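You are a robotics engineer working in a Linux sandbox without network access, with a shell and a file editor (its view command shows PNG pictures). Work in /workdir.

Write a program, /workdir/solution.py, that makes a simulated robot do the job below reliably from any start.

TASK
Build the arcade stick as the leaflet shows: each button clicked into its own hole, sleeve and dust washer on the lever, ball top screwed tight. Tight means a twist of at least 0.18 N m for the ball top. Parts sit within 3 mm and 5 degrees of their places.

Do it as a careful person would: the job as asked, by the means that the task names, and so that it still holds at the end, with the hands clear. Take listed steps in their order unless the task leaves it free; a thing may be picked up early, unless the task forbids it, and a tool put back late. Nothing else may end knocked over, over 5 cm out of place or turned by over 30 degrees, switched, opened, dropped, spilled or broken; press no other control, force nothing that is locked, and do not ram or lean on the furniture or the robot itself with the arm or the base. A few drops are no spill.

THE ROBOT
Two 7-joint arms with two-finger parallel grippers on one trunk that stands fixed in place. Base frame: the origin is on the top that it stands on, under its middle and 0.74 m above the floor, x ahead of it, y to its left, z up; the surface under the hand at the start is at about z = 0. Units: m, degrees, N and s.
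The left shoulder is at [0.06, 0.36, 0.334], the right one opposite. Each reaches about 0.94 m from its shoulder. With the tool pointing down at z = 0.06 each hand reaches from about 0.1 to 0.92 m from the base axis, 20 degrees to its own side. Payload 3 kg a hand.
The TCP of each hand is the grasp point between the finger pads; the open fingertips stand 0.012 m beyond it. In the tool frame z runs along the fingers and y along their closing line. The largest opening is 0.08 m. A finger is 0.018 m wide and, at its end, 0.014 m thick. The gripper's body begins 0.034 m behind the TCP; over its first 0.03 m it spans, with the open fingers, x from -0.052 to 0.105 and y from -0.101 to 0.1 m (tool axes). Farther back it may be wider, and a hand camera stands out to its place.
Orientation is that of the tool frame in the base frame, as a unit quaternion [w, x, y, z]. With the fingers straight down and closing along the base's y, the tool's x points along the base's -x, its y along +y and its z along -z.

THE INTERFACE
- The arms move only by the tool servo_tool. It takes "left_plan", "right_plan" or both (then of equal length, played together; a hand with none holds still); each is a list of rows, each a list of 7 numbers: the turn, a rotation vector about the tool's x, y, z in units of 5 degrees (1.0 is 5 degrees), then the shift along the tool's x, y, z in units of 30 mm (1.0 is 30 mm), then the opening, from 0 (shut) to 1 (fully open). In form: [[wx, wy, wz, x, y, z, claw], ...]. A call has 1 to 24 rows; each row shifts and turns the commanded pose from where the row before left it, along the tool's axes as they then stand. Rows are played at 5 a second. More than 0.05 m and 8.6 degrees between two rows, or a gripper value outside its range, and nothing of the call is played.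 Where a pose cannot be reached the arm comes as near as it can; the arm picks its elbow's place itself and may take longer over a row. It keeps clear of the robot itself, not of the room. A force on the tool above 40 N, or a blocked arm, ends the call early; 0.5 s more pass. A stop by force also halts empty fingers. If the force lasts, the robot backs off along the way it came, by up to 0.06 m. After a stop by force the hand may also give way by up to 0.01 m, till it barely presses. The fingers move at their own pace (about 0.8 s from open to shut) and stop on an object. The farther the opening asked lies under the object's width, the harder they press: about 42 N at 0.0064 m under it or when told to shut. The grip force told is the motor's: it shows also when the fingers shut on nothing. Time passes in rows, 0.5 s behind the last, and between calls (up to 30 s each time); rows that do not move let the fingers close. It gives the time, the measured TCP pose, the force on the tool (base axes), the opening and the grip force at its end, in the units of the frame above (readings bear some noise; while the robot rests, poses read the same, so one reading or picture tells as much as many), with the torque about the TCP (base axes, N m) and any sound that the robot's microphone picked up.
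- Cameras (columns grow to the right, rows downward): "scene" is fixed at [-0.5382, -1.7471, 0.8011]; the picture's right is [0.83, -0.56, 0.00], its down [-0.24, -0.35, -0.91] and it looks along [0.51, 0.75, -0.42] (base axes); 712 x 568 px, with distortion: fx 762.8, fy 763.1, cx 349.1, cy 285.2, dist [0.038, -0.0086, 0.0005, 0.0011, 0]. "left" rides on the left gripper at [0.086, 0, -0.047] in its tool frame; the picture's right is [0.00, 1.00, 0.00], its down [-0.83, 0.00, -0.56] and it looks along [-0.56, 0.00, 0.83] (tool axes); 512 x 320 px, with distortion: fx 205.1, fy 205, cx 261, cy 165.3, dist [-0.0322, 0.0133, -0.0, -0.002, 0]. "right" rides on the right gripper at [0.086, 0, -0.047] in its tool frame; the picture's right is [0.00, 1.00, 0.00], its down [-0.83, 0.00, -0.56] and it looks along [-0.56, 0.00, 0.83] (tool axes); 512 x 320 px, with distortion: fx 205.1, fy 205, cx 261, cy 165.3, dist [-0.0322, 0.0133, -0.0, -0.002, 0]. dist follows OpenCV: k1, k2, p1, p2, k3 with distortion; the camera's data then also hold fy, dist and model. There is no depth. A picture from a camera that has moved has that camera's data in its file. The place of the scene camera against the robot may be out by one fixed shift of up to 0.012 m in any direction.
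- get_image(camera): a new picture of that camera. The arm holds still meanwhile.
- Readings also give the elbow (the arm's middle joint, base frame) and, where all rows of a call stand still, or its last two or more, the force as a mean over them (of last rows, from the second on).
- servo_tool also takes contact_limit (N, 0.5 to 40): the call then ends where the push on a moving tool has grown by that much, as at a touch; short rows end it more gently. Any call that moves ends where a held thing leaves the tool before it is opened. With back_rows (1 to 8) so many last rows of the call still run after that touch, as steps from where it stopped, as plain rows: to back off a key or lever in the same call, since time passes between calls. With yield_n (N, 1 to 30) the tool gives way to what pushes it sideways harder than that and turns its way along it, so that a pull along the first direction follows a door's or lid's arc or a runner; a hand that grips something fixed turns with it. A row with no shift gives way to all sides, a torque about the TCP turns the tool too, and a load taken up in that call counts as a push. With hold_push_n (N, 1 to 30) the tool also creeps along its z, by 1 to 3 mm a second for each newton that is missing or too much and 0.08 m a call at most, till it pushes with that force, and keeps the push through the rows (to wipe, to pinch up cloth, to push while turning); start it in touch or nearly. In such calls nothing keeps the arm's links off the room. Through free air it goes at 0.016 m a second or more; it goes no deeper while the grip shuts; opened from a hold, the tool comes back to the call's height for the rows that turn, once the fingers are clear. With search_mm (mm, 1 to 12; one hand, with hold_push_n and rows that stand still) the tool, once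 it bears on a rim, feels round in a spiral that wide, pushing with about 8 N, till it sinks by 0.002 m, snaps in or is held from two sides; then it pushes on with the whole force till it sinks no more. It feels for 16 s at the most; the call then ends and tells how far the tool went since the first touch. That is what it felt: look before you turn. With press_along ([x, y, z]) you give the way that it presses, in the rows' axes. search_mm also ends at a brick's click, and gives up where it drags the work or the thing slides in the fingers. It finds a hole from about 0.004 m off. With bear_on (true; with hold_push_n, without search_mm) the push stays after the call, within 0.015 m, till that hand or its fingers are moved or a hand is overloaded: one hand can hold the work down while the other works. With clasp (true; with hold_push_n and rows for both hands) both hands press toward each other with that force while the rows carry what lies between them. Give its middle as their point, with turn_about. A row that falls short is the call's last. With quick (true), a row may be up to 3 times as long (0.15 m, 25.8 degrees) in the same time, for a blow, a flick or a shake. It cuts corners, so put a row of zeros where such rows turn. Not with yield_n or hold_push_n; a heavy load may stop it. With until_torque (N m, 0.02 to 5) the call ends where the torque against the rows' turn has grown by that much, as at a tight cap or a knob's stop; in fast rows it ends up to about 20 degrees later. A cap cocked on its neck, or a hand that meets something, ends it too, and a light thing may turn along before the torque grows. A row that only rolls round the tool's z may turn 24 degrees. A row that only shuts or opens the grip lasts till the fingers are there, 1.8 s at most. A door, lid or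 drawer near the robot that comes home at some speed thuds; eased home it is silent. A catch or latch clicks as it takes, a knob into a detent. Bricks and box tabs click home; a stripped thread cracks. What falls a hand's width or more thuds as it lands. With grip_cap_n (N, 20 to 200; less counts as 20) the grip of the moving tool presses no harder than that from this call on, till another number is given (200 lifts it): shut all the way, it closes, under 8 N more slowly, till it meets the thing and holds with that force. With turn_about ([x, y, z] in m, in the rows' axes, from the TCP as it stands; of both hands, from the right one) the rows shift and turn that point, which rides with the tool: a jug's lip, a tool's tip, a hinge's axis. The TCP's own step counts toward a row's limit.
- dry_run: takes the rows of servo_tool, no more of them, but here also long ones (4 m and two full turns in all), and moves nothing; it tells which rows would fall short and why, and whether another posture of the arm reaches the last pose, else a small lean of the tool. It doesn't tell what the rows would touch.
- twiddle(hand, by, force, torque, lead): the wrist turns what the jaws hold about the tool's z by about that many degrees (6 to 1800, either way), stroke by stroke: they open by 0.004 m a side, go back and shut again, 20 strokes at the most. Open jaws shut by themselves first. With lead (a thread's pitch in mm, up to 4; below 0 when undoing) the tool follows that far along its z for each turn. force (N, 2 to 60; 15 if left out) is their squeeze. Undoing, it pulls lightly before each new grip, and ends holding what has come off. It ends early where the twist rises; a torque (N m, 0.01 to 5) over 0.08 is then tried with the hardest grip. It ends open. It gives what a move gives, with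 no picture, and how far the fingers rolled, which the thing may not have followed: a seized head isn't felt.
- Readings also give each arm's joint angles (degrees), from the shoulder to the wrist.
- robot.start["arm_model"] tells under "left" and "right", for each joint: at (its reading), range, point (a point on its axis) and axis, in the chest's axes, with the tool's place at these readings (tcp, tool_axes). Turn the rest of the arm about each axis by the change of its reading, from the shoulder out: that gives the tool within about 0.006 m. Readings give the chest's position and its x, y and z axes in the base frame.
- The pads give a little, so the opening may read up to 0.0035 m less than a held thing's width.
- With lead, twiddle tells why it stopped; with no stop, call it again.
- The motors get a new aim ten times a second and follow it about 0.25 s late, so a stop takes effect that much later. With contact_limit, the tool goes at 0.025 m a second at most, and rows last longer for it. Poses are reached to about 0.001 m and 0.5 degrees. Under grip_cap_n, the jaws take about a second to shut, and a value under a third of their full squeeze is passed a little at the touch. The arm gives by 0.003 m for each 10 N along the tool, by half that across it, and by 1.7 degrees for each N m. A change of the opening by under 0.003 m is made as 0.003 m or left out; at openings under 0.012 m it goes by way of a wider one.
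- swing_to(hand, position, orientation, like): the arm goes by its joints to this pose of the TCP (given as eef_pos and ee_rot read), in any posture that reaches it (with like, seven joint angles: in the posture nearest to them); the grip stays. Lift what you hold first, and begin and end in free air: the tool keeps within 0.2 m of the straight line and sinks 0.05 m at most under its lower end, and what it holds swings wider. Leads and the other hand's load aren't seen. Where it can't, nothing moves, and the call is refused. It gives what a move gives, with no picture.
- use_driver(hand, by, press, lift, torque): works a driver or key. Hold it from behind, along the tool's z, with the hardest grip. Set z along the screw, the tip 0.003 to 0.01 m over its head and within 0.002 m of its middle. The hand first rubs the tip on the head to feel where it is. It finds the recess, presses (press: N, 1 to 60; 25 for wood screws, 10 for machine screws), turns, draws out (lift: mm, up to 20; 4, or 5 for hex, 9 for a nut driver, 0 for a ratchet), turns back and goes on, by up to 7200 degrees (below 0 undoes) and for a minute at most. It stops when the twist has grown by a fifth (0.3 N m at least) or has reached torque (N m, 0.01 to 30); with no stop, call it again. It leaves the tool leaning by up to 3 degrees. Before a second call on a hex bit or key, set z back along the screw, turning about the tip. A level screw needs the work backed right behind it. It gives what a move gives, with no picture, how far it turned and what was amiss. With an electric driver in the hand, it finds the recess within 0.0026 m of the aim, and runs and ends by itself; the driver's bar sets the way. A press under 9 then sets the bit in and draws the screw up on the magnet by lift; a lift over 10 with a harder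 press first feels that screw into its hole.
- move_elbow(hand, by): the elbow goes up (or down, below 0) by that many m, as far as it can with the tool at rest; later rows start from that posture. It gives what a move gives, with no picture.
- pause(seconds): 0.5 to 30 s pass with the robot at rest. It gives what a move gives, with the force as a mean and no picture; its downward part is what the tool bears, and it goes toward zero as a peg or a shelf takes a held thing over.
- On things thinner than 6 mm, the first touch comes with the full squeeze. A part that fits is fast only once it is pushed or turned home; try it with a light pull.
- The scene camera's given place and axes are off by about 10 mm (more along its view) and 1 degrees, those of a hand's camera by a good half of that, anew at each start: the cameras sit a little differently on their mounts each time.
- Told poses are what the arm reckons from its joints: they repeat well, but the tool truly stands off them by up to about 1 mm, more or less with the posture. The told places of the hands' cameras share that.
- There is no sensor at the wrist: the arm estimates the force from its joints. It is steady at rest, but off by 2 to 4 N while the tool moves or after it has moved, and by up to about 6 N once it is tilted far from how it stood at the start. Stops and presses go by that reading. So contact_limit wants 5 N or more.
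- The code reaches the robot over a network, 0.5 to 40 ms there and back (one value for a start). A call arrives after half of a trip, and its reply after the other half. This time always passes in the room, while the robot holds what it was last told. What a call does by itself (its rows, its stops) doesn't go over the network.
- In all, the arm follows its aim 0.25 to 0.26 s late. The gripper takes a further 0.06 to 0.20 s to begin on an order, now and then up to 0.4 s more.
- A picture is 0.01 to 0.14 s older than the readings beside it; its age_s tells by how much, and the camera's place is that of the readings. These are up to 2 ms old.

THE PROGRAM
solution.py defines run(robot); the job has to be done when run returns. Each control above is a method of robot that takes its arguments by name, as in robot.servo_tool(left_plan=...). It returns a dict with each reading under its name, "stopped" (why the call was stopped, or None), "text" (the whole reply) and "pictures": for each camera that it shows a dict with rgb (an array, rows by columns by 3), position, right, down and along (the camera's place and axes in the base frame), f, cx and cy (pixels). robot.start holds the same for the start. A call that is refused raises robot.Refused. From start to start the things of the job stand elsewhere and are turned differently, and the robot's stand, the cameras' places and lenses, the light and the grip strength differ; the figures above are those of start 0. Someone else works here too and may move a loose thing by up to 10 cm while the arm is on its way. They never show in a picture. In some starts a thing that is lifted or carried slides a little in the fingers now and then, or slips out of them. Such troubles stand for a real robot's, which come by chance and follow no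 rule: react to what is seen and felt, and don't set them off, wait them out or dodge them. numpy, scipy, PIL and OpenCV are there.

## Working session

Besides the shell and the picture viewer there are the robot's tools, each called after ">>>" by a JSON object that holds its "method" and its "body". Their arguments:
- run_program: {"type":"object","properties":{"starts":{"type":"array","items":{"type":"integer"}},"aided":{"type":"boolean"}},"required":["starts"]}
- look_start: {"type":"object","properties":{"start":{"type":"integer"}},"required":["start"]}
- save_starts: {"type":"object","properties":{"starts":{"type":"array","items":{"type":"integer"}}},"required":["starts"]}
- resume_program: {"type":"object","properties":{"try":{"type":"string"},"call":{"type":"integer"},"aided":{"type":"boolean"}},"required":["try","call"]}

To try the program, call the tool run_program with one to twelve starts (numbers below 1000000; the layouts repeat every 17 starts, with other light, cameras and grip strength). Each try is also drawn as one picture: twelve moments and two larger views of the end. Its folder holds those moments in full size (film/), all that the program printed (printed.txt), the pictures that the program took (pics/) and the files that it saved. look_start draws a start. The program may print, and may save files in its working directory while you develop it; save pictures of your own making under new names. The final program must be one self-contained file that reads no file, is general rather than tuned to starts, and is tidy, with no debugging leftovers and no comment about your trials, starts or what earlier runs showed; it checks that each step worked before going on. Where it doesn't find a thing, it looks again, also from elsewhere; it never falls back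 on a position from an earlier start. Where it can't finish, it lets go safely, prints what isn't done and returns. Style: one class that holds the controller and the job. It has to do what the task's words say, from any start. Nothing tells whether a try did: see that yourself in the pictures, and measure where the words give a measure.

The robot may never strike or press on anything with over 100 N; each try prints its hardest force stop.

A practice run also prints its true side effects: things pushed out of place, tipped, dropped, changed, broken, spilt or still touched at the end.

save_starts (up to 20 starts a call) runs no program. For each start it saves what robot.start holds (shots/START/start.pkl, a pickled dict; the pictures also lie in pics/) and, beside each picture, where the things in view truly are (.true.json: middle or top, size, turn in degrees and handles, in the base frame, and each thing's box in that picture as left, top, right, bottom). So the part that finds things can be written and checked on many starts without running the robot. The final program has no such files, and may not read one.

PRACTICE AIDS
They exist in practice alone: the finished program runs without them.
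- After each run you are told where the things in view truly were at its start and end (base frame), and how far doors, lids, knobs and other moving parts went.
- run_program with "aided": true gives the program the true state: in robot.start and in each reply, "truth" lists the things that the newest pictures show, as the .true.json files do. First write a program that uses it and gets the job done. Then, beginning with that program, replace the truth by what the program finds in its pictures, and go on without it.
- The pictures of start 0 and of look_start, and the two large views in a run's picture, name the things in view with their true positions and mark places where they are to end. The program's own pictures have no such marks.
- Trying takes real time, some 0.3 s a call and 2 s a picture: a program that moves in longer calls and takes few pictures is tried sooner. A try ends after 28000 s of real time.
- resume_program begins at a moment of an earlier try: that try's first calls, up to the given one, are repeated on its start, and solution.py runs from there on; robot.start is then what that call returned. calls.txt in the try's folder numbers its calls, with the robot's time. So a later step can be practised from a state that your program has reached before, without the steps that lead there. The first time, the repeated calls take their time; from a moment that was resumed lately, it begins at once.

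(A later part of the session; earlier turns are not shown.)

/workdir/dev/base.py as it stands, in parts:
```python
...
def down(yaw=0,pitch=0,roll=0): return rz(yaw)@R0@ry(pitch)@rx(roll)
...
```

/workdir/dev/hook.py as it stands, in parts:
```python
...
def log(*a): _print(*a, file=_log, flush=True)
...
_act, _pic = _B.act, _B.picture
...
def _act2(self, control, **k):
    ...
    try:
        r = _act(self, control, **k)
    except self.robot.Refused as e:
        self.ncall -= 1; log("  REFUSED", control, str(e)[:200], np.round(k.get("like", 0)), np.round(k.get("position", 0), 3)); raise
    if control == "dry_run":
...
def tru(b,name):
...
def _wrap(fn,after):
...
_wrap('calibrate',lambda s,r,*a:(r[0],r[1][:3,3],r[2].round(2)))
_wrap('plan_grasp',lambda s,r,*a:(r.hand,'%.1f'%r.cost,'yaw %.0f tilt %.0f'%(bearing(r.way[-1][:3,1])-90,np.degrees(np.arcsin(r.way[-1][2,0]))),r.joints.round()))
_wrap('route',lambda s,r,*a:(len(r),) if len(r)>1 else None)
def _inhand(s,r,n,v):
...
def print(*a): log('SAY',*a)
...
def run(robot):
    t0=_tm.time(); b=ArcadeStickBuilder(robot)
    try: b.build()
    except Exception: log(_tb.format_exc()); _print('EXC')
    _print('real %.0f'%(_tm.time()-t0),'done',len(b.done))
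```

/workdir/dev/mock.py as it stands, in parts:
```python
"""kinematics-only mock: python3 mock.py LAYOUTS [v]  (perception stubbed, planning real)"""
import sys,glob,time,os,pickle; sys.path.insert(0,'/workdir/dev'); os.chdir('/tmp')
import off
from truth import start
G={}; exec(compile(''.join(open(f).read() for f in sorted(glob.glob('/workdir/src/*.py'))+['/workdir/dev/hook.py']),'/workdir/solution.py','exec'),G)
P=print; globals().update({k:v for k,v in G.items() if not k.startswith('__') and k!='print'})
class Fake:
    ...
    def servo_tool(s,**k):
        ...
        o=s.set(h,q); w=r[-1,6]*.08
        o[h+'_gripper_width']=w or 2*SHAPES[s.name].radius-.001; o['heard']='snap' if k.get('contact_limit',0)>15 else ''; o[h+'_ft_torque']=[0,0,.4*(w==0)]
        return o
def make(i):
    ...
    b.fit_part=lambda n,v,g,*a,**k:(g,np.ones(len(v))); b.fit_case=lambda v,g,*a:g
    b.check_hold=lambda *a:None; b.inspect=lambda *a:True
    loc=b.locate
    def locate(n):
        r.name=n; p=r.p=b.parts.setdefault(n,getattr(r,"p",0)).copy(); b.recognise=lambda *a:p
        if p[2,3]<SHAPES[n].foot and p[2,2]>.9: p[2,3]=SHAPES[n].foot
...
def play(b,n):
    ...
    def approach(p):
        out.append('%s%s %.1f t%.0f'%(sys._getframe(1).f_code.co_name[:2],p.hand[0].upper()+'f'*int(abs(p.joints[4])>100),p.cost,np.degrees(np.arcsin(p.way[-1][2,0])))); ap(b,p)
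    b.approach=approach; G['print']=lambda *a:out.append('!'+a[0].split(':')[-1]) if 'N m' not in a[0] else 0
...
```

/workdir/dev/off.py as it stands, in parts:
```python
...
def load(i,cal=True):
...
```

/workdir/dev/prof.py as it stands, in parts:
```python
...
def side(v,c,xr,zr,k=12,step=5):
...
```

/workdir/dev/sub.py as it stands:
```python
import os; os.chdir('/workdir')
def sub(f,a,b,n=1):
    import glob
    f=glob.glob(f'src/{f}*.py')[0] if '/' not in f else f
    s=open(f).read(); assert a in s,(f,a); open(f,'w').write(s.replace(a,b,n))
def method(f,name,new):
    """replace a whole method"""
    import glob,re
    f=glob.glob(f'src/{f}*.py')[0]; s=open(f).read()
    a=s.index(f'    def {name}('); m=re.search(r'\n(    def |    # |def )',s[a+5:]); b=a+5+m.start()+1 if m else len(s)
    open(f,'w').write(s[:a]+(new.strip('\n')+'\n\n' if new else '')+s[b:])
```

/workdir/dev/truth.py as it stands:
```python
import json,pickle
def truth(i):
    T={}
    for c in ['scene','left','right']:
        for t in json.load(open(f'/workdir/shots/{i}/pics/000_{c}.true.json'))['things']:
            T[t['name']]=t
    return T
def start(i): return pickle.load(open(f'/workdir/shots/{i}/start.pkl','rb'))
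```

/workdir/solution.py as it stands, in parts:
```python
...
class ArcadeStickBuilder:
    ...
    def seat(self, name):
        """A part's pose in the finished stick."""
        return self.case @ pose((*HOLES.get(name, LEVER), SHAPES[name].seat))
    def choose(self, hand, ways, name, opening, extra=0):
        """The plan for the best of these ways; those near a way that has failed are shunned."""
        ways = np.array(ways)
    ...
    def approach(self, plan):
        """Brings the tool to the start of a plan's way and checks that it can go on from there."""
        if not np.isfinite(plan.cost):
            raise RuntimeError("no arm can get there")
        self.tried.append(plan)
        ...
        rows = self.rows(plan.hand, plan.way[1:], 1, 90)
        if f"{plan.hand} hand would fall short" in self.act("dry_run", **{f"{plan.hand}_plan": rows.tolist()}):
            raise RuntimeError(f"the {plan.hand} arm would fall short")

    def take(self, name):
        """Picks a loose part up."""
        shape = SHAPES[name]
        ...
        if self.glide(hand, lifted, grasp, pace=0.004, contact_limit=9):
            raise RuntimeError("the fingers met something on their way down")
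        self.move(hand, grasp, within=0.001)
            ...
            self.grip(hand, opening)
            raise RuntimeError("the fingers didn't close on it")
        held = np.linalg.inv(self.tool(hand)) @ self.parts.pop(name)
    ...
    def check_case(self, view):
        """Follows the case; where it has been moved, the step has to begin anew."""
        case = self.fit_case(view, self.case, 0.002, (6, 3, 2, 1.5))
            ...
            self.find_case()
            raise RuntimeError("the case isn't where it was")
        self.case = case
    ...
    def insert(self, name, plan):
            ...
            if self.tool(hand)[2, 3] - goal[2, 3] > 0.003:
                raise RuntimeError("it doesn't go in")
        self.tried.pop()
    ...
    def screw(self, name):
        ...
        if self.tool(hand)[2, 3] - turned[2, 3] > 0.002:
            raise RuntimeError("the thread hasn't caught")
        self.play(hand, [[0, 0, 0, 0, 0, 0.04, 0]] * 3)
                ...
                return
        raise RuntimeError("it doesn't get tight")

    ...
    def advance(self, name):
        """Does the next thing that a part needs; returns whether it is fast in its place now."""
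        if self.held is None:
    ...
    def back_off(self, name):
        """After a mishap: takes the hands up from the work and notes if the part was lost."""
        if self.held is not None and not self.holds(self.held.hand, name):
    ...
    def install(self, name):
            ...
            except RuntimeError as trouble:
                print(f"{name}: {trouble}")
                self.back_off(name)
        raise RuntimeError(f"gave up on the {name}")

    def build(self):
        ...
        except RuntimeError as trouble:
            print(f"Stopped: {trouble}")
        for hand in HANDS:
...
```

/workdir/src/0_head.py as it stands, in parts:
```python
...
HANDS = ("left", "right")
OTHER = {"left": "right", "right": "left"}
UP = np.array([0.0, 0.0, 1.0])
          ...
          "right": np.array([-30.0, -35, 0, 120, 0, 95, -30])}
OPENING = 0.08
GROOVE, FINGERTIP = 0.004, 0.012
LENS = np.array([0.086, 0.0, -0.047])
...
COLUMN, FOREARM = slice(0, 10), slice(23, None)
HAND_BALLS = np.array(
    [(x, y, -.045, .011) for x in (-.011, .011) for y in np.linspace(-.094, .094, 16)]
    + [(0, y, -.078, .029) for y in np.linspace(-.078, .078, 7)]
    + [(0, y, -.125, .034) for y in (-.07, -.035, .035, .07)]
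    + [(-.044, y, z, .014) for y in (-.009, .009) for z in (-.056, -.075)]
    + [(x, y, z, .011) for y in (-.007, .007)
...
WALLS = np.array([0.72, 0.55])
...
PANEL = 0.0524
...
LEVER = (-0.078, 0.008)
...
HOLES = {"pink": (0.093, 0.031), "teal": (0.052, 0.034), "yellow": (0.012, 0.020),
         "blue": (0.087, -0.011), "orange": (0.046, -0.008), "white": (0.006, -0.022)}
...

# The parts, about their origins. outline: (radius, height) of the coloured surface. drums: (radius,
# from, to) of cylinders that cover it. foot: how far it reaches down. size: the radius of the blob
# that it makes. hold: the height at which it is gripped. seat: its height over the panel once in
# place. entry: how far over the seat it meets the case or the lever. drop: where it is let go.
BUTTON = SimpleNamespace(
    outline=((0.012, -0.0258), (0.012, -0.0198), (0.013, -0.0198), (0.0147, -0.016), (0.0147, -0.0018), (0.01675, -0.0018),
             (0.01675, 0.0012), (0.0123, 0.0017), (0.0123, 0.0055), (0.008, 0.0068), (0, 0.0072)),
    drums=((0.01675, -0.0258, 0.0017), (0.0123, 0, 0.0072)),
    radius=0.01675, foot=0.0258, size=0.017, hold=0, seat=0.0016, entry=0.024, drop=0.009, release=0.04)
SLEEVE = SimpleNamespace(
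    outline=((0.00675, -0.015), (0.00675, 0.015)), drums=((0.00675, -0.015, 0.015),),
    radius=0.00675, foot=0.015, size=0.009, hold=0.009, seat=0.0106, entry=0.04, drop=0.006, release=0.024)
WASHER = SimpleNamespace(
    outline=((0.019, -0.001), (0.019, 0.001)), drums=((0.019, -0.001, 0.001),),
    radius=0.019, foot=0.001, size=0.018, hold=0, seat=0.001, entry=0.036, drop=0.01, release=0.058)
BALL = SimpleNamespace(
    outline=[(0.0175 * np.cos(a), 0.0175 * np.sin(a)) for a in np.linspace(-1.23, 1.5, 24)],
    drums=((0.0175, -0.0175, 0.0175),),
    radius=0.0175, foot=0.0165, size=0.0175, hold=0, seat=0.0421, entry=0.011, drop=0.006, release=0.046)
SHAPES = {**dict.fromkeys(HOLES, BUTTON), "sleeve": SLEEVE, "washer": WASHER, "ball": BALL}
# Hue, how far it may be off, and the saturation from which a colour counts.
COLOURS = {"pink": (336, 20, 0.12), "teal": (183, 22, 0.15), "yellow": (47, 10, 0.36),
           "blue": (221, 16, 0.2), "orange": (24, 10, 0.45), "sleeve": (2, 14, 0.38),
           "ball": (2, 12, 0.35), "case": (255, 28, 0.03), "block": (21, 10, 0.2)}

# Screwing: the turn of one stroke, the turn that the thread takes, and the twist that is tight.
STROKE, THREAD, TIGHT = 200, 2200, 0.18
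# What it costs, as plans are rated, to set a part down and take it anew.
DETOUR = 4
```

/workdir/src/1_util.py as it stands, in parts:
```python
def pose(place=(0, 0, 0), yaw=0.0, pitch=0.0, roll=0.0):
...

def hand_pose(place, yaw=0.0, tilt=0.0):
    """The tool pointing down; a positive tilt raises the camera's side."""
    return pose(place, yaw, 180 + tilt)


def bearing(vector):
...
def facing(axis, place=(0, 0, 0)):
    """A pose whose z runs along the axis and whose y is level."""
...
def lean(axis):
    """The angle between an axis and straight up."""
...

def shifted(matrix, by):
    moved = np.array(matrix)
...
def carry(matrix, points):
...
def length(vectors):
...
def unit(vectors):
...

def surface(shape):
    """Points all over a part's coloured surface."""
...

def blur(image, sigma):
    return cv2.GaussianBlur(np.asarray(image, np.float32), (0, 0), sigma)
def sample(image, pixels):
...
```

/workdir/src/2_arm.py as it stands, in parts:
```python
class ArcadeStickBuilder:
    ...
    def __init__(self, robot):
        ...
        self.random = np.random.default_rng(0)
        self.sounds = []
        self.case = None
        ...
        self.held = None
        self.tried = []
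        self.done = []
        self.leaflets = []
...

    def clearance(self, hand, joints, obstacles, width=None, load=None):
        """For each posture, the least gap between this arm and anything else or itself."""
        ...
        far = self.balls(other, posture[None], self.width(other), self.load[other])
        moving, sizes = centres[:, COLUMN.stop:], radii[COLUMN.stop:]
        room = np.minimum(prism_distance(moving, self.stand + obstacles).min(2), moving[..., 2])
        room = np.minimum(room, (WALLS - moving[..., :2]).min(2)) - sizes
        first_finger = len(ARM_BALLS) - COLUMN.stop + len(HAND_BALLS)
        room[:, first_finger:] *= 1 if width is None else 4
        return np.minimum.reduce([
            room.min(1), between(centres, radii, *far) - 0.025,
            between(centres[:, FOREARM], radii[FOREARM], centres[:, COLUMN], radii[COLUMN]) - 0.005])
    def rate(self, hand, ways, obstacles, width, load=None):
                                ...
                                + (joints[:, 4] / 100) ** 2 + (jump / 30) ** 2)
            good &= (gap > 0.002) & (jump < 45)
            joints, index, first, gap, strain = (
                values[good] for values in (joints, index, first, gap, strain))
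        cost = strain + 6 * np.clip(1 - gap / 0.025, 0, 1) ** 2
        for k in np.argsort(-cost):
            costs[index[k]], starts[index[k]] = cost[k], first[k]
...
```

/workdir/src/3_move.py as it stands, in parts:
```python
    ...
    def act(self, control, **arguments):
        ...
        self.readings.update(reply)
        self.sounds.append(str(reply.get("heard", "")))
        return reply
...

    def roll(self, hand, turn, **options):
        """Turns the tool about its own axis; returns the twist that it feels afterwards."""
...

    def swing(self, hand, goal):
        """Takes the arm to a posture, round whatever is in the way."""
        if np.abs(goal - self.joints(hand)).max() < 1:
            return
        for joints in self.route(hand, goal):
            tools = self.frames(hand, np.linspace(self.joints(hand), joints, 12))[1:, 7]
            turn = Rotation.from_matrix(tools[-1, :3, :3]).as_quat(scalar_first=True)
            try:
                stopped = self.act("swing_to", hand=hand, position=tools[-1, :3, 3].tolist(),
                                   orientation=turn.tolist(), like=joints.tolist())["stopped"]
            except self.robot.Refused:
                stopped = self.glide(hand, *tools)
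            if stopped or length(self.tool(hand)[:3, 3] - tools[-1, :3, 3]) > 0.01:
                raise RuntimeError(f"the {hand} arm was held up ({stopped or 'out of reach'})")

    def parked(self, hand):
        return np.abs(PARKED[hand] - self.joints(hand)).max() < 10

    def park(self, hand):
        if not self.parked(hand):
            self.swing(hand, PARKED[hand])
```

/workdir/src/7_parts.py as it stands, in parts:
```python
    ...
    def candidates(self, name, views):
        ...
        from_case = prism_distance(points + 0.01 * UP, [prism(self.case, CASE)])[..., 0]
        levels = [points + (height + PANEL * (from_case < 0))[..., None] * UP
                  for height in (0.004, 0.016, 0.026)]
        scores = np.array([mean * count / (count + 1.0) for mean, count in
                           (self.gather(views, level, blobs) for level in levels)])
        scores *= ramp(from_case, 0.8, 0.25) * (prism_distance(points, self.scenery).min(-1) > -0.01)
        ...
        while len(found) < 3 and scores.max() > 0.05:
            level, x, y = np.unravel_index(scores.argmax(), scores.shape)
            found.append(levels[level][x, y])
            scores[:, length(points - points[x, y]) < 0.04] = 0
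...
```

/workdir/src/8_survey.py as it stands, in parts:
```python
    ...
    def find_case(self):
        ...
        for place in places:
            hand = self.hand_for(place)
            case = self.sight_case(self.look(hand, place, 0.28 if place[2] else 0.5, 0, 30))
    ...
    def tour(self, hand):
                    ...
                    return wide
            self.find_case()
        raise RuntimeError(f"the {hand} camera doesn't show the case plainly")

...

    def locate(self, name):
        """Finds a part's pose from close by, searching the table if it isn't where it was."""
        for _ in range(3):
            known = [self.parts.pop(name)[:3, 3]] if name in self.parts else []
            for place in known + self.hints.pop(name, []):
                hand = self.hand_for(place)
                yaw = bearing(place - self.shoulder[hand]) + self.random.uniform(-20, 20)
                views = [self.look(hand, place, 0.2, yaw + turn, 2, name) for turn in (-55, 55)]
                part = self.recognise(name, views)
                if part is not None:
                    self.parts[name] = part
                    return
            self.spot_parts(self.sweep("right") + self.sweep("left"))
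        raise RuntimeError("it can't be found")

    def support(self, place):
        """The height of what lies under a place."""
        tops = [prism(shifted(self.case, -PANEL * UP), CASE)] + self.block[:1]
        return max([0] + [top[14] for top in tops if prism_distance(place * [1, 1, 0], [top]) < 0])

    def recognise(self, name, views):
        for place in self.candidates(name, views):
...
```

View /workdir/view/a.png

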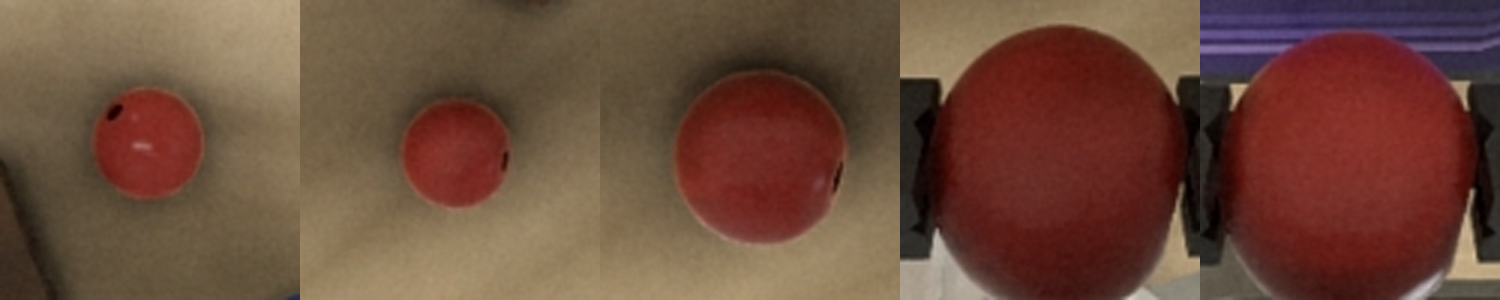

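```bash
cd /workdir && mkdir -p old && cp -r src old/src_a && grep -h "fit_part" runs/019_start4/log.txt | grep "sleeve 1\|washer 1" | sed 's/TRUE.*//' | cut -c1-120; python3 - <<'E'
import sys; sys.path.insert(0,'/workdir/dev')
from sub import *
s=open('src/0_head.py').read()
a=s.index('# The parts, about their origins'); b=s.index('SHAPES = ')
s=s[:a]+'''# The parts, about their origins.
#   outline: (radius, height) along the coloured surface; drums: (radius, from, to) of what covers it
#   foot, top: how far it reaches down and up; size: the radius of the blob that it makes
#   rests: (lean, height) for each way that it can lie; hold: the height at which it is gripped
#   slack: how far it may slide in the fingers; release: the opening that lets it go
#   seat: its height over the panel once in place; entry: how far over that it meets hole or lever
#   drop: how far over the seat it is let go; proud: from how far over it it can be fastened
#   straddle, push: the opening and the forces with which the fingertips press it home
BUTTON = SimpleNamespace(
    outline=((0.012, -0.0258), (0.012, -0.0198), (0.013, -0.0198), (0.0147, -0.016),
             (0.0147, -0.0018), (0.01675, -0.0018), (0.01675, 0.0012), (0.0123, 0.0017),
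             (0.0123, 0.0055), (0.008, 0.0068), (0, 0.0072)),
    drums=((0.01675, -0.0258, 0.0017), (0.0123, 0, 0.0072)),
    radius=0.01675, foot=0.0258, top=0.0072, size=0.017,
    rests=((0, 0.0258), (82, 0.0168), (180, 0.0072)), hold=0, slack=0.004, release=0.04,
    seat=0.0016, entry=0.024, drop=0.009, proud=0.02, straddle=0, push=(16, 28))
SLEEVE = SimpleNamespace(
    outline=((0.00675, -0.015), (0.00675, 0.015)), drums=((0.00675, -0.015, 0.015),),
    radius=0.00675, foot=0.015, top=0.015, size=0.009,
    rests=((0, 0.015), (90, 0.00675)), hold=0.009, slack=0.003, release=0.024,
    seat=0.0106, entry=0.04, drop=0.006, proud=0.003)
WASHER = SimpleNamespace(
    outline=((0.019, -0.001), (0.019, 0.001)), drums=((0.019, -0.001, 0.001),),
    radius=0.019, foot=0.001, top=0.001, size=0.018,
    rests=((0, 0.013), (0, 0.001)), hold=0, slack=0.008, release=0.058,
    seat=0.001, entry=0.036, drop=0.01, proud=0.03, straddle=0.02, push=(5,))
BALL = SimpleNamespace(
    outline=[(0.0175 * np.cos(a), 0.0175 * np.sin(a)) for a in np.linspace(-1.23, 1.5, 24)],
    drums=((0.0175, -0.0175, 0.0175),),
    radius=0.0175, foot=0.0165, top=0.0175, size=0.0175,
    rests=((0, 0.0165),), hold=0, slack=0.002, release=0.046,
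    seat=0.0421, entry=0.011, drop=0.006, proud=0.008)
'''+s[b:]
s=s.replace('''# What it costs, as plans''','''# Grasps: the tilts of the tool that are tried, and where a grasp at the pads' corner holds a part.
TILTS = (0, -6, 6, -12, 12, -18, 18, -26, 26, -34, 34, 42, 48, 54, 60)
CORNERS = ((-0.009, 0, 0.009), (0.009, 0, 0.009))
# What it costs, as plans''')
open('src/0_head.py','w').write(s)

sub('1','''def hand_pose(place, yaw=0.0, tilt=0.0):
    """The tool pointing down; a positive tilt raises the camera's side."""
    return pose(place, yaw, 180 + tilt)
''','''def hand_pose(place, yaw=0.0, tilt=0.0, roll=0.0):
    """The tool pointing down; a positive tilt raises the camera's side."""
    return pose(place, yaw, 180 + tilt, roll)
''')
sub('1','''def surface(shape):''','''def cramp(gaps):
    """What a narrow gap adds to the cost of a plan."""
    return np.where(gaps > 0.002, 6 * ramp(gaps, 0.025, 0) ** 2, np.inf)


def surface(shape):''')
sub('1','''def blur(image''','''def between_pads(shape, tool, part):
    """A part's pose in the tool frame, once the pads have centred it and squared it up."""
    held = np.linalg.inv(tool) @ part
    axis = held[:3, 2] * (-1 if shape.top == shape.foot and held[2, 2] > 0 else 1)
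    return pose(held[:3, 3] * [1, 0, 1], 0, bearing(axis[[2, 0]]))


def blur(image''')

sub('2','''    def clearance(self''','''    def room(self, points, obstacles):
        """How far points are from the table, the walls, the robot's stand and the obstacles."""
        return np.minimum.reduce([prism_distance(points, self.stand + obstacles).min(-1),
                                  points[..., 2], (WALLS - points[..., :2]).min(-1)])

    def clearance(self''')
sub('2','''        moving, sizes = centres[:, COLUMN.stop:], radii[COLUMN.stop:]
        room = np.minimum(prism_distance(moving, self.stand + obstacles).min(2), moving[..., 2])
        room = np.minimum(room, (WALLS - moving[..., :2]).min(2)) - sizes
''','''        room = self.room(centres[:, COLUMN.stop:], obstacles) - radii[COLUMN.stop:]
''')
sub('2','between(centres, radii, *far) - 0.025','between(centres, radii, *far) - 0.03')
sub('2','''        cost = strain + 6 * np.clip(1 - gap / 0.025, 0, 1) ** 2
''','''        cost = strain + cramp(gap)
''')
sub('2','good &= (gap > 0.002) & (jump < 45)','good &= np.isfinite(cramp(gap)) & (jump < 45)')
sub('2','''        self.tried = []
''','''        self.placed = False
        self.turned = 0
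        self.tried = []
''')

method('3','swing','''
    def swing(self, hand, goal):
        """Takes the arm to a posture, round whatever is in the way."""
        if np.abs(goal - self.joints(hand)).max() > 1:
            for joints in self.route(hand, goal):
                self.leg(hand, joints)

    def leg(self, hand, goal, halvings=3):
        """One straight swing. Close to the robot's body, where that is refused, the tool glides."""
        path = np.linspace(self.joints(hand), goal, 7)
        tools = self.frames(hand, path)[1:, 7]
        turn = Rotation.from_matrix(tools[-1, :3, :3]).as_quat(scalar_first=True)
        try:
            stopped = self.act("swing_to", hand=hand, position=tools[-1, :3, 3].tolist(),
                               orientation=turn.tolist(), like=goal.tolist())["stopped"]
        except self.robot.Refused:
            if halvings and np.abs(goal - path[0])[:6].max() > 30:
                self.leg(hand, path[3], halvings - 1)
                self.leg(hand, goal, halvings - 1)
                return
            stopped = self.glide(hand, *tools)
        if stopped or length(self.tool(hand)[:3, 3] - tools[-1, :3, 3]) > 0.01:
            raise RuntimeError(f"the {hand} arm was held up ({stopped or 'out of reach'})")
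''')
sub('3','''    def roll(self''','''    def bear_down(self, hand, force, rows, **options):
        """Pushes straight down with that force for so many rows."""
        self.play(hand, np.zeros((rows, 7)), hold_push_n=force,
                  press_along=(-self.tool(hand)[2, :3]).tolist(), **options)

    def roll(self''')

method('8','hand_for','''
    def hand_for(self, place, whim=0.0):
        """The hand that is at ease at a place; one that is already at work is preferred."""
        def unease(hand):
            reach = length((place - self.shoulder[hand])[:2])
            return (np.interp(reach, (0.13, 0.25, 0.45, 0.65, 0.95), (0.7, 0.15, 0, 0.15, 0.7))
                    + 0.1 * self.parked(hand) + whim * self.random.random())

        return min(HANDS, key=unease) if self.held is None else self.held.hand
''')
method('8','locate','''
    def locate(self, name):
        """Finds a part's pose from close by, searching the table if it isn't where it was."""
        for attempt in range(3):
            known = [self.parts.pop(name)[:3, 3]] if name in self.parts else []
            for place in known + self.hints.pop(name, []):
                hand = self.hand_for(place, 0.2 * attempt)
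                yaw = bearing(place - self.shoulder[hand]) + self.random.uniform(-20, 20)
                views = [self.look(hand, place, 0.2, yaw + turn, 2, name) for turn in (-55, 55)]
                part = self.recognise(name, views, place)
                if part is None:
                    continue
                self.parts[name] = part
                if name == "ball":
                    views += [self.look(hand, part[:3, 3], 0.2, yaw + turn, tilt, name)
                              for turn, tilt in ((130, -10), (0, 80), (-130, -10))]
                    self.parts[name] = self.find_bore(part, views)
                return
            self.spot_parts(self.sweep("right") + self.sweep("left"))
        raise RuntimeError("it can't be found")
''')
method('8','recognise','''
    def recognise(self, name, views, expected):
        """A part's pose in close views, or None. It is tried in each way that it can lie."""
        shape, best, score = SHAPES[name], None, 0.5
        places = [expected] + self.candidates(name, views)
        for (tilt, height), place in product(shape.rests + ((0, shape.seat),), places):
            floor, lying = self.support(place), 0 < tilt < 180
            if (tilt, height) not in shape.rests and floor < 0.9 * PANEL:
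                continue
            for yaw in range(0, 360, 45 if lying else 360):
                part = pose((*place[:2], floor + height), yaw, tilt)
                part, met = self.fit_part(name, views, part, [*level(part, 0.01) + 0.002, 0.5 * lying,
                                                              0.05 * lying], (9, 5, 3, 2, 1.5))
                if not lying and abs(part[2, 3] - floor - height) < 0.003:
                    part[2, 3] = floor + height
                    part, met = self.fit_part(name, views, part, level(part, 0.01), (2, 1.5))
                merit = met.mean() - 0.08 * bool(tilt) - ramp(abs(part[2, 3] - floor - height), 0.003, 0.05)
                if merit > score:
                    best, score = part, merit
                if score > 0.75:
                    return best
        return best

    def find_bore(self, ball, views):
        """The ball's pose with its foot at the dark bore; unseen, that is taken to be underneath."""
        spokes = unit(self.random.normal(size=(90, 90, 3)))
        points = ball[:3, 3] + BALL.foot * spokes
        dark, seen = 0, 0.3
        for view in views:
            red = blur(view.image[..., 0], 0.5) + 10
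            hollow = blur(1 - red / cv2.morphologyEx(red, cv2.MORPH_CLOSE, np.ones((11, 11))), 0.8)
            pixels = self.pixels(view, points)
            weight = self.shown(view, pixels) * ramp(
                (spokes * unit(self.eye(view)[:3, 3] - points)).sum(-1), 0.2, 0.6)
            dark, seen = dark + weight * sample(hollow, pixels), seen + weight
        scores = (dark / seen).ravel()
        self.bore = scores.max()
        return ball if scores.max() < 0.25 else facing(-spokes.reshape(-1, 3)[scores.argmax()], ball[:3, 3])
''')
sub('1','''def shifted(matrix''','''def level(matrix, distance):
    """How much of a level shift by that distance can fall on each axis of a pose."""
    return distance * length(matrix[:2, :3].T)


def shifted(matrix''')
sub('7','''        levels = [points''','''        layers = [points''')
sub('7','self.gather(views, level, blobs) for level in levels','self.gather(views, layer, blobs) for layer in layers')
sub('7','''            level, x, y = np.unravel_index(scores.argmax(), scores.shape)
            found.append(levels[level][x, y])''','''            layer, x, y = np.unravel_index(scores.argmax(), scores.shape)
            found.append(layers[layer][x, y])''')
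sub('8','''        self.find_case()
        views = self.tour("right")''','''        self.find_case()
        views = self.tour("right")''')
E
cat > src/9_job.py <<'E'
    # Planning

    def seat(self, name):
        """A part's pose in the finished stick."""
        return self.case @ pose((*HOLES.get(name, LEVER), SHAPES[name].seat))

    def choose(self, hand, ways, name, opening, extra=0):
        """The plan for the best of these ways; those near a way that has failed are shunned."""
        ways, obstacles = np.array(ways), self.obstacles(but=name)
        extra = extra + np.zeros(len(ways))
        for tried in self.tried:
            apart = length(((ways[:, -1] - tried.way[-1]) * [1.5, 1.5, 4, 60]).reshape(-1, 16))
            extra += 6 * np.exp(-apart ** 2) * (tried.hand == hand)
        gaps = self.room(carry(ways[:, -1], HAND_BALLS[:, :3]), obstacles) - HAND_BALLS[:, 3]
        least = extra + cramp(gaps.min(1))
        likely = np.argsort(least)[:np.clip(np.isfinite(least).sum(), 1, 150)]
        costs, joints = self.rate(hand, ways[likely], obstacles, opening)
        costs += extra[likely] + length(joints - self.joints(hand)) / 400
        best = costs.argmin()
        return SimpleNamespace(hand=hand, cost=costs[best], way=ways[likely[best]], joints=joints[best])

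    def plan_grasp(self, hand, name, tilts, rolls=(0,), grips=(GROOVE * UP,)):
        """The best way down to a loose part, to hold it at one of these points of the tool."""
        shape, part = SHAPES[name], self.parts[name]
        target, axis = carry(part, shape.hold * UP), part[:3, 2]
        tools = np.array([hand_pose(target, bearing(axis) + yaw, tilt, roll) @ pose(-np.array(grip))
                          for yaw, tilt, roll, grip in product(range(0, 360, 10), tilts, rolls, grips)])
        lowest = carry(tools, [(-0.009, 0, FINGERTIP), (0.009, 0, FINGERTIP)])[..., 2].min(1)
        tools[:, 2, 3] += np.maximum(self.support(part[:3, 3]) + 0.002 - lowest, 0)
        lifted = shifted(tools, 0.025 * UP)
        ways = np.stack([lifted @ pose(-0.025 * UP), lifted, tools], 1)
        extra = lean(-tools[:, :3, 2]) / 30 + 10 * np.abs(tools[:, :3, 1] @ axis)
        extra += lean(-axis @ tools[:, :3, :3]) / 3 * (lean(axis) > 15)
        extra += 4 * self.blocked(ways[:, 0], part[:3, 3], name)
        return self.choose(hand, ways, name, 2 * shape.radius + GAPE, extra)

    def plan_insertion(self, hand, name, held=None):
        """The best way to bring a part to its seat that is held like this, or squarely."""
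        shape = SHAPES[name]
        held = pose((GROOVE + shape.hold) * UP, 0, 180) if held is None else held
        ways = [[self.seat(name) @ pose(rise * UP, yaw) @ np.linalg.inv(held)
                 for rise in (shape.entry + 0.02, shape.drop)] for yaw in range(0, 360, 10)]
        slant = lean(-held[:3, 2])
        if name == "ball":
            ways = [way + [way[-1] @ pose(yaw=turn) for turn in range(25, STROKE + 1, 25)] for way in ways]
            return self.choose(hand, ways, name, shape.release, 0 if slant < 3 else np.inf)
        ways += [[above, shifted(below, rise * UP)] for rise in (0.004, 0.008) for above, below in ways]
        return self.choose(hand, ways, name, shape.release, slant / 10 + np.repeat((0, 1.5, 5), 36))

    def plan_staging(self, name):
        """The best way to stand the held part on a free spot, or at least to turn it toward that."""
        shape = SHAPES[name]
        reach = length((self.bare[:, None] - list(self.shoulder.values()))[..., :2])
        room = prism_distance(self.bare + 0.02 * UP, self.stand + self.obstacles(but=name)).min(1)
        strain = (((reach - 0.5) / 0.25) ** 4).sum(1) + 8 * ramp(room, 0.09, 0.02) ** 2
        ways, extra = [], []
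        for tilt in (0, -10, 10, -30, 30, -60, 60, -95, 95):
            depth = -carry(pose(pitch=tilt), surface(shape))[:, 2].min()
            for spot, yaw in product(np.argsort(strain)[:8], range(0, 360, 30)):
                tool = pose(self.bare[spot] + depth * UP, yaw, tilt) @ np.linalg.inv(self.held.part)
                tool[2, 3] = max(tool[2, 3], FINGERTIP + 0.004)
                ways.append([shifted(tool, 0.05 * UP), tool])
                extra.append(strain[spot] + abs(tilt) / 4)
        return self.choose(self.held.hand, ways, name, shape.release, np.array(extra))

    def plan_taking(self, name):
        """The grasp from which a part gets most easily to its seat."""
        easiest = cheapest(self.plan_insertion(hand, name) for hand in HANDS).cost
        plans, fallen = [], lean(self.parts[name][:3, 2]) > 15
        for tilt in TILTS:
            for hand in HANDS:
                plan = self.plan_grasp(hand, name, [tilt])
                onward = np.inf
                if np.isfinite(plan.cost) and not fallen:
                    held = between_pads(SHAPES[name], plan.way[-1], self.parts[name])
                    onward = self.plan_insertion(hand, name, held).cost
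                plan.rough = onward >= easiest + DETOUR
                plan.cost += DETOUR if plan.rough else onward - easiest
                plans.append(plan)
            if cheapest(plans).cost < min(abs(tilt) / 8 + 1, DETOUR):
                break
        if cheapest(plans).cost > 3 * DETOUR:
            for hand in HANDS:
                plan = self.plan_grasp(hand, name, TILTS, (-14, 0, 14), CORNERS)
                plan.rough, plan.cost = True, plan.cost + (1 + 4 * fallen) * DETOUR
                plans.append(plan)
        return cheapest(plans)

    # Handling a part

    def approach(self, plan):
        """Brings the tool to the start of a plan's way and checks that it can go on from there."""
        if not np.isfinite(plan.cost):
            raise RuntimeError("no arm can get there")
        self.tried.append(plan)
        self.park(OTHER[plan.hand])
        self.swing(plan.hand, plan.joints)
        rows = self.rows(plan.hand, plan.way[1:], 1, 90)
        if f"{plan.hand} hand would fall short" in self.act("dry_run", **{f"{plan.hand}_plan": rows.tolist()}):
            raise RuntimeError(f"the {plan.hand} arm would fall short")

    def take(self, name):
        """Picks a loose part up."""
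        shape, plan = SHAPES[name], self.plan_taking(name)
        hand, expected = plan.hand, self.parts[name]
        self.grip(hand, 2 * shape.radius + GAPE)
        self.approach(plan)
        part, met = self.fit_part(name, [self.picture(hand)], expected, level(expected, 0.002))
        if met[0] < 0.3:
            self.tried.pop()
            raise RuntimeError("it isn't where it was")
        above, lifted, grasp = shifted(plan.way, (part - expected)[:3, 3] * [1, 1, 0])
        self.parts[name] = part
        if self.glide(hand, lifted, grasp, pace=0.004, contact_limit=9):
            raise RuntimeError("the fingers met something on their way down")
        self.move(hand, grasp, within=0.001)
        if part[2, 3] - self.support(part[:3, 3]) < 0.005:
            self.feel(hand, shifted(grasp, -0.006 * UP), 5, pace=0.0006)
        self.grip(hand, 0)
        if not self.holds(hand):
            self.grip(hand, shape.release)
            raise RuntimeError("the fingers didn't close on it")
        self.hold(hand, name, self.parts.pop(name), plan.rough)
        self.tried.pop()
        self.move(hand, lifted, above, pace=0.008)
        self.check_hold(name, self.picture(hand))

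    def holds(self, hand):
        return self.width(hand) > 0.001

    def hold(self, hand, name, part, rough):
        """Notes how a part lies in a hand; a rough hold is good only for setting it down."""
        shape = SHAPES[name]
        part = between_pads(shape, self.tool(hand), part)
        rough |= not -0.005 < self.width(hand) - 2 * shape.radius < 0.001
        self.held = SimpleNamespace(hand=hand, part=part, rough=rough)
        self.load[hand] = np.array([(*carry(part, height * UP), shape.radius)
                                    for height in (0, shape.radius - shape.foot)])

    def check_hold(self, name, view):
        """Follows a part that has slid in the fingers; returns whether it has stayed put."""
        expected = view.tool @ self.held.part
        _, stayed = self.fit_part(name, [view], expected, [0.0003] * 3, (2, 1.5))
        part, met = self.fit_part(name, [view], expected, [0.0007, 0.0005, 0.003, 0, 0.06],
                                  (14, 8, 4, 2, 1.5))
        points = surface(SHAPES[name])
        slid = length(carry(part, points) - carry(expected, points)).max()
        if slid < 0.002 or met[0] < stayed[0] + 0.08:
            return True
        self.hold(view.hand, name, part, self.held.rough or slid > SHAPES[name].slack)
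        return False

    def check_case(self, view):
        """Follows the case; where it has been moved, the step has to begin anew."""
        case = self.fit_case(view, self.case, 0.002, (6, 3, 2, 1.5))
        if case is None:
            self.tried.clear()
            self.find_case()
            raise RuntimeError("the case isn't where it was")
        self.case = case

    def check_seat(self, name, view):
        """Checks that a picture shows a part in its place."""
        part, met = self.fit_part(name, [view], self.seat(name), [0.001, 0.001, 0.002])
        if met[0] < 0.3 or length((part - self.seat(name))[:3, 3]) > 0.004:
            self.placed = False
            raise RuntimeError("it isn't seen in its place")

    def release(self, name):
        hand = self.held.hand
        part = self.tool(hand) @ self.held.part
        self.held, self.load[hand] = None, np.zeros((0, 4))
        self.parts[name] = pose((*part[:2, 3], self.support(part[:3, 3]) + SHAPES[name].foot))
        self.grip(hand, SHAPES[name].release)
        self.move(hand, shifted(self.tool(hand), 0.04 * UP), pace=0.01)

    def set_down(self, name):
        """Stands the held part on a free spot, to be taken anew from there."""
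        plan = self.plan_staging(name)
        self.approach(plan)
        if self.feel(plan.hand, shifted(plan.way[-1], 0.008 * UP), 7, pace=0.004) < 0.002:
            self.feel(plan.hand, shifted(plan.way[-1], -0.004 * UP), 5, pace=0.0008)
        self.tried.pop()
        self.release(name)

    def insert(self, name):
        """Lowers the held part into its hole or onto the lever, and lets go of it there."""
        hand, shape = self.held.hand, SHAPES[name]
        plan = self.plan_insertion(hand, name, self.held.part)
        if plan.cost >= cheapest(self.plan_insertion(side, name) for side in HANDS).cost + 2 * DETOUR:
            self.held.rough = True
            return
        drop = ((plan.way[1] @ self.held.part) - self.seat(name))[2, 3]
        self.approach(plan)
        view = self.picture(hand)
        self.check_case(view)
        if not self.check_hold(name, view):
            self.tried.pop()
            return
        seated = shifted(plan.way[0], (self.seat(name) - plan.way[0] @ self.held.part)[:3, 3])
        self.move(hand, shifted(seated, (shape.entry + 0.004) * UP), pace=0.006, within=0.0008)
        goal = shifted(seated, drop * UP)
        self.held.rough = True
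        if self.feel(hand, goal, 8) > 0.0025:
            self.bear_down(hand, 8, 3, search_mm=4)
            if self.tool(hand)[2, 3] - goal[2, 3] > 0.0025:
                self.balked += 1
                raise RuntimeError("it doesn't go in")
        if name == "ball":
            self.start_thread(hand)
        self.tried.pop()
        self.placed = True
        self.release(name)

    def start_thread(self, hand):
        """Gives the ball top its first turn and tries with a light pull whether it has caught."""
        self.roll(hand, STROKE, hold_push_n=5)
        height = self.tool(hand)[2, 3]
        self.play(hand, [[0, 0, 0, 0, 0, -0.04, 0]] * 4)
        if self.tool(hand)[2, 3] - height > 0.0025:
            self.balked += 1
            raise RuntimeError("the thread hasn't caught")
        self.play(hand, [[0, 0, 0, 0, 0, 0.04, 0]] * 3)
        self.turned = STROKE

    # Fastening a part

    def hover(self, name, plan, opening):
        """Brings the empty hand over a part in the case; returns the plan's way as the case is now."""
        planned = self.seat(name)
        self.grip(plan.hand, opening)
        self.approach(plan)
        self.check_case(self.picture(plan.hand))
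        self.parts[name] = self.seat(name)
        return shifted(plan.way, (self.seat(name) - planned)[:3, 3])

    def press(self, name):
        """Pushes a part home with the fingertips: a button until it clicks, the washer until it is flat."""
        shape = SHAPES[name]
        top = carry(self.seat(name), shape.top * UP)
        options = list(product(range(0, 360, 15), (0, 12, -12, 24) if name in HOLES else (0,)))
        ways = [[hand_pose(top + rise * UP, yaw, tilt) @ pose(-FINGERTIP * UP) for rise in (0.045, 0)]
                for yaw, tilt in options]
        plan = cheapest(self.choose(hand, ways, name, shape.straddle,
                                    np.abs(options)[:, 1] / 8 + self.parked(hand)) for hand in HANDS)
        hand, (above, goal) = plan.hand, self.hover(name, plan, shape.straddle)
        proud = self.feel(hand, shifted(goal, 0.005 * UP), 7, pace=0.004) + 0.005
        if proud < 0.007:
            proud = self.feel(hand, shifted(goal, -0.009 * UP), 6, pace=0.001) - 0.009
        for force in shape.push * bool(proud > -0.007):
            if "snap" not in self.sounds:
                self.bear_down(hand, force, 5)
                proud = self.tool(hand)[2, 3] - goal[2, 3]
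        self.move(hand, above, pace=0.01)
        if "snap" not in self.sounds:
            self.placed = proud > 0 and name not in HOLES
            if proud > 0.002:
                raise RuntimeError("it doesn't go down")
            self.check_seat(name, self.picture(hand))

    def screw(self, name):
        """Turns the ball top, stroke by stroke, until it withstands more than the twist that is tight."""
        plan = cheapest(self.plan_insertion(hand, name) for hand in HANDS)
        hand, (above, start, *_) = plan.hand, self.hover(name, plan, BALL.release)
        if self.feel(hand, start, 9, pace=0.004) > 0.003:
            raise RuntimeError("the fingers met something on their way down")
        idle = []
        while self.turned < 2 * THREAD:
            steps = 10 if self.turned >= THREAD else 1
            self.grip(hand, 0)
            if abs(self.width(hand) - 2 * BALL.radius) > 0.005:
                self.placed = False
                self.grip(hand, BALL.release)
                raise RuntimeError("it has left the lever")
            twists = [self.roll(hand, STROKE / steps) for _ in range(steps)]
            self.turned += STROKE
            self.grip(hand, BALL.release)
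            idle += [self.roll(hand, -STROKE / steps) for _ in range(steps)]
            twist = np.mean(twists) - np.mean(idle)
            if steps > 1 and twist > 1.2 * TIGHT:
                self.move(hand, shifted(above, 0.01 * UP), pace=0.01)
                self.check_seat(name, self.picture(hand))
                print(f"The ball top is tightened with about {twist:.2f} N m.")
                return
            self.move(hand, shifted(start, -BALL.drop * min(self.turned / THREAD, 1) * UP))
        raise RuntimeError("it doesn't get tight")

    # The job

    def advance(self, name):
        """Does the next thing that a part needs; returns whether it is fast in its place now."""
        if self.placed:
            if name == "ball":
                self.screw(name)
            elif name == "sleeve":
                place = self.seat(name)[:3, 3]
                view = self.look(self.hand_for(place), place, 0.18, 0, 0, name)
                self.check_case(view)
                self.check_seat(name, view)
            else:
                self.press(name)
            return True
        if self.held is None:
            self.locate(name)
            offset = (self.parts[name] - self.seat(name))[:3, 3]
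            self.placed = length(offset[:2]) < 0.005 and offset[2] < SHAPES[name].proud
            if not self.placed:
                self.take(name)
        elif self.held.rough:
            self.set_down(name)
        else:
            self.insert(name)
        return False

    def back_off(self, name):
        """After a mishap: takes the hands up from the work and notes if the part was lost."""
        for hand in HANDS:
            if self.tool(hand)[2, 3] < 0.12:
                self.glide(hand, shifted(self.tool(hand), 0.035 * UP), pace=0.004, contact_limit=12)
        if self.held is not None:
            self.act("pause", seconds=1)
            if not self.holds(self.held.hand):
                self.release(name)

    def install(self, name):
        self.tried, self.sounds, self.placed, self.balked = [], "", False, 0
        mishaps, amiss = 0, False
        for _ in range(40):
            try:
                if amiss:
                    amiss = False
                    self.back_off(name)
                    if mishaps % 3 == 0:
                        self.find_case()
                if self.advance(name):
                    self.done.append(name)
                    return
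            except RuntimeError as trouble:
                print(f"{name}: {trouble}")
                mishaps, amiss = mishaps + 1, True
                if mishaps == 10:
                    break
        raise RuntimeError(f"gave up on the {name}")

    def build(self):
        try:
            self.survey()
            for name in SHAPES:
                self.install(name)
        except RuntimeError as trouble:
            print(f"Stopped: {trouble}")
        for hand in HANDS:
            self.park(hand)


def run(robot):
    ArcadeStickBuilder(robot).build()
E
python3 - <<'E'
import sys; sys.path.insert(0,'/workdir/dev')
from sub import *
sub('0','OPENING = 0.08\n','OPENING, GAPE = 0.08, 0.013\n')
sub('1','''def surface(shape):''','''def cheapest(plans):
    return min(plans, key=lambda plan: plan.cost)


def surface(shape):''')
sub('2','self.sounds = []','self.sounds = ""')
sub('2','        self.turned = 0\n','        self.balked = 0\n        self.turned = 0\n')
sub('3','self.sounds.append(str(reply.get("heard", "")))','self.sounds += str(reply.get("heard", ""))')
sub('8','''        return ball if scores.max() < 0.25 else facing(-spokes.reshape(-1, 3)[scores.argmax()], ball[:3, 3])
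''','''        if scores.max() > 0.25:
            self.balked = 0
            return facing(-spokes.reshape(-1, 3)[scores.argmax()], ball[:3, 3])
        if self.balked > 1:
            self.balked = 1
            return pose(ball[:3, 3], self.random.uniform(0, 360), 90)
        return ball
''')
sub('dev/hook.py',"_wrap('plan_grasp',lambda s,r,*a:(r.hand,","_wrap('plan_taking',lambda s,r,*a:(r.hand,'rough'*bool(r.rough),'roll %.0f'%np.degrees(np.arcsin(r.way[-1][2,1])),")
sub('dev/hook.py',"_wrap('route'","_wrap('find_bore',lambda s,r,*a:(s.bore,r[:3,2],lean(r[:3,2]),tru(s,'ball')))\n_wrap('recognise',lambda s,r,n,*a:(n,None if r is None else (r[:3,3],r[:3,2]),tru(s,n)))\n_wrap('route'")
sub('dev/hook.py',"    try:\n        r = _act(","    t0=_tm.time()\n    try:\n        r = _act(")
sub('dev/hook.py','log("  REFUSED", control, str(e)[:200]','log("  REFUSED %.1fs"%(_tm.time()-t0), control, str(e)[:200]')
sub('dev/mock.py',"b.check_hold=lambda *a:None; b.inspect=lambda *a:True","b.check_hold=lambda *a:True; b.find_bore=lambda p,v:p")
sub('dev/mock.py',"'snap' if k.get('contact_limit',0)>15","'snap' if k.get('hold_push_n',0)>15")
sub('dev/mock.py',"'%s%s %.1f t%.0f'%(","'%s%s %.1f t%.0f r%.0f'%(")
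sub('dev/mock.py',"np.degrees(np.arcsin(p.way[-1][2,0]))));","*np.degrees(np.arcsin(p.way[-1][2,:2]))));")
E
cd dev; (timeout 550 python3 mock.py 'range(0,17,2)' > /tmp/m0.txt 2>&1 &  timeout 550 python3 mock.py 'range(1,17,2)' > /tmp/m1.txt 2>&1; wait); cat /tmp/m0.txt /tmp/m1.txt | cut -c1-200 | head -60
```

```text
fit_part [0.1s] sleeve 1 [ 0.4461 -0.0962  0.015 ] d [ 0.9 -0.1  0. ] lean 0 met [0.68] 
fit_part [0.1s] sleeve 1 [ 0.4458 -0.0971  0.064 ] d [-0.2 -0.6 -1.1] lean 0 met [0.7] 
fit_part [0.1s] sleeve 1 [ 0.3325 -0.0311  0.1219] d [-0.2 -0.6 -0.7] lean 1 met [0.46] 
fit_part [0.1s] sleeve 1 [ 0.3326 -0.0312  0.0632] d [-0.2  0.1  0.9] lean 0 met [0.5] 
fit_part [0.0s] washer 1 [0.2659 0.1263 0.023 ] d [-1.   1.2 -0. ] lean 0 met [0.68] 
fit_part [0.0s] washer 1 [0.2665 0.1271 0.0729] d [ 0.2  0.1 -0.4] lean 0 met [0.96] 
fit_part [0.0s] washer 1 [ 0.3331 -0.0315  0.1085] d [ 0.1 -0.  -0.5] lean 0 met [0.54] 
fit_part [0.0s] washer 1 [ 0.3328 -0.0308  0.0545] d [-0.   0.   0.9] lean 0 met [0.35] 
0 | blue | taR 11.0 t48 r0 | seR 1.0 t48 r0 | taR 0.1 t-0 r0 | inR 2.3 t0 r-0 | hoR 0.6 t-0 r0
10 | ball | taL 6.3 t-26 r0 | seL 2.7 t-26 r0 | taL 0.1 t-0 r-0 | inL 1.2 t-0 r-0 | hoL 1.2 t-0 r-0
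Traceback (most recent call last):
  File "/workdir/dev/mock.py", line 53, in <module>
    o=play(b,n)
  File "/workdir/dev/mock.py", line 46, in play
    try: b.install(n)
         ~~~~~~~~~^^^
  File "/workdir/solution.py", line 1505, in _inst2
  File "/workdir/solution.py", line 1416, in install
  File "/workdir/solution.py", line 957, in find_case
    for _ in range(3):
               ^^^^^^^
  File "/workdir/solution.py", line 754, in sight_case
    pixels = self.pixels(view, lattice(xs, ys, height * (1 + rise)))
    ^^^^^^^^^^^^^^^^^^^^^^^^^^^^^^^^^^^^^^^^^^^^^^
  File "/workdir/solution.py", line 653, in spot
    def look(self, hand, target, distance, yaw=0, tilt=LENS_TILT, name=None):
                                           ^^^^^^^^^^^^^^^^^^^^^^^^^
  File "/workdir/solution.py", line 869, in likeness
    for step in np.unique(steps).astype(int):
            ^^^^^^^^
AttributeError: 'types.SimpleNamespace' object has no attribute 'hue'
1 | blue | taR 6.0 t42 r0 | seR 0.5 t42 r0 | taL 0.6 t-0 r0 | inL 1.8 t0 r-0 | hoL 0.0 t-0 r0
1 | orange | taR 6.7 t48 r0 | seR 0.8 t48 r0 | taL 0.6 t-0 r0 | inL 1.9 t-0 r-0 | hoL 0.0 t-0 r0
1 | white | taL 6.7 t-26 r0 | seL 0.8 t-26 r0 | taL 0.4 t-0 r0 | inL 1.7 t0 r-0 | hoL 0.0 t-0 r0
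3 | sleeve | taRf 11.4 t-6 r0 | seR 0.8 t-6 r0 | taR 0.2 t-0 r0 | inR 1.5 t-0 r0
11 | orange | taR 10.4 t60 r-0 | seR 1.7 t60 r0 | taR 0.2 t-0 r0 | inR 2.6 t-0 r0 | hoR 1.0 t-0 r0
11 | ball | taL 5.0 t-18 r0 | seL 0.3 t-18 r0 | taL 0.1 t-0 r0 | inL 1.3 t-0 r-0 | hoL 1.2 t-0 r-0
14.830806732177734
```

```bash
cd /workdir && python3 - <<'E'
import sys; sys.path.insert(0,'/workdir/dev')
from sub import *
sub('dev/mock.py',"b.find_bore=lambda p,v:p","b.find_bore=lambda p,v:p; b.find_case=lambda:0")
E
cd dev; (timeout 550 python3 mock.py '[12,14]' > /tmp/m0.txt 2>&1 &  timeout 550 python3 mock.py '[16]' v > /tmp/m1.txt 2>&1; wait); cat /tmp/m0.txt /tmp/m1.txt | cut -c1-200 | head -60
```

```text
13.551691770553589
16 | pink | taL 6.4 t-18 r0 | inL 4.2 t-18 r0 | hoR 2.1 t-0 r0
16 | teal | taR 2.2 t12 r0 | inR 3.5 t12 r-0 | hoR 0.9 t-0 r0
16 | yellow | taR 2.1 t6 r-0 | inR 3.0 t6 r-0 | hoL 1.4 t-0 r0
16 | blue | taR 1.4 t-0 r-0 | inR 3.4 t-0 r-0 | hoR 1.7 t-0 r0
16 | orange | taL inf t-0 r0 | ! no arm can get there | taL inf t-0 r0 | ! no arm can get there | taL inf t-0 r0 | ! no arm can get there | FAIL
16 | white | taR 3.3 t12 r-0 | inR 4.1 t12 r-0 | hoL 1.3 t-0 r0
16 | sleeve | taL 1.0 t-6 r0 | inL 1.0 t-6 r-0
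16 | washer | taL 0.6 t-0 r0 | inL 2.0 t-0 r0 | hoL 3.9 t-0 r0
16 | ball | taL 1.5 t-0 r0 | inL 0.7 t0 r0 | hoL 1.1 t0 r-0
29.413143396377563
```

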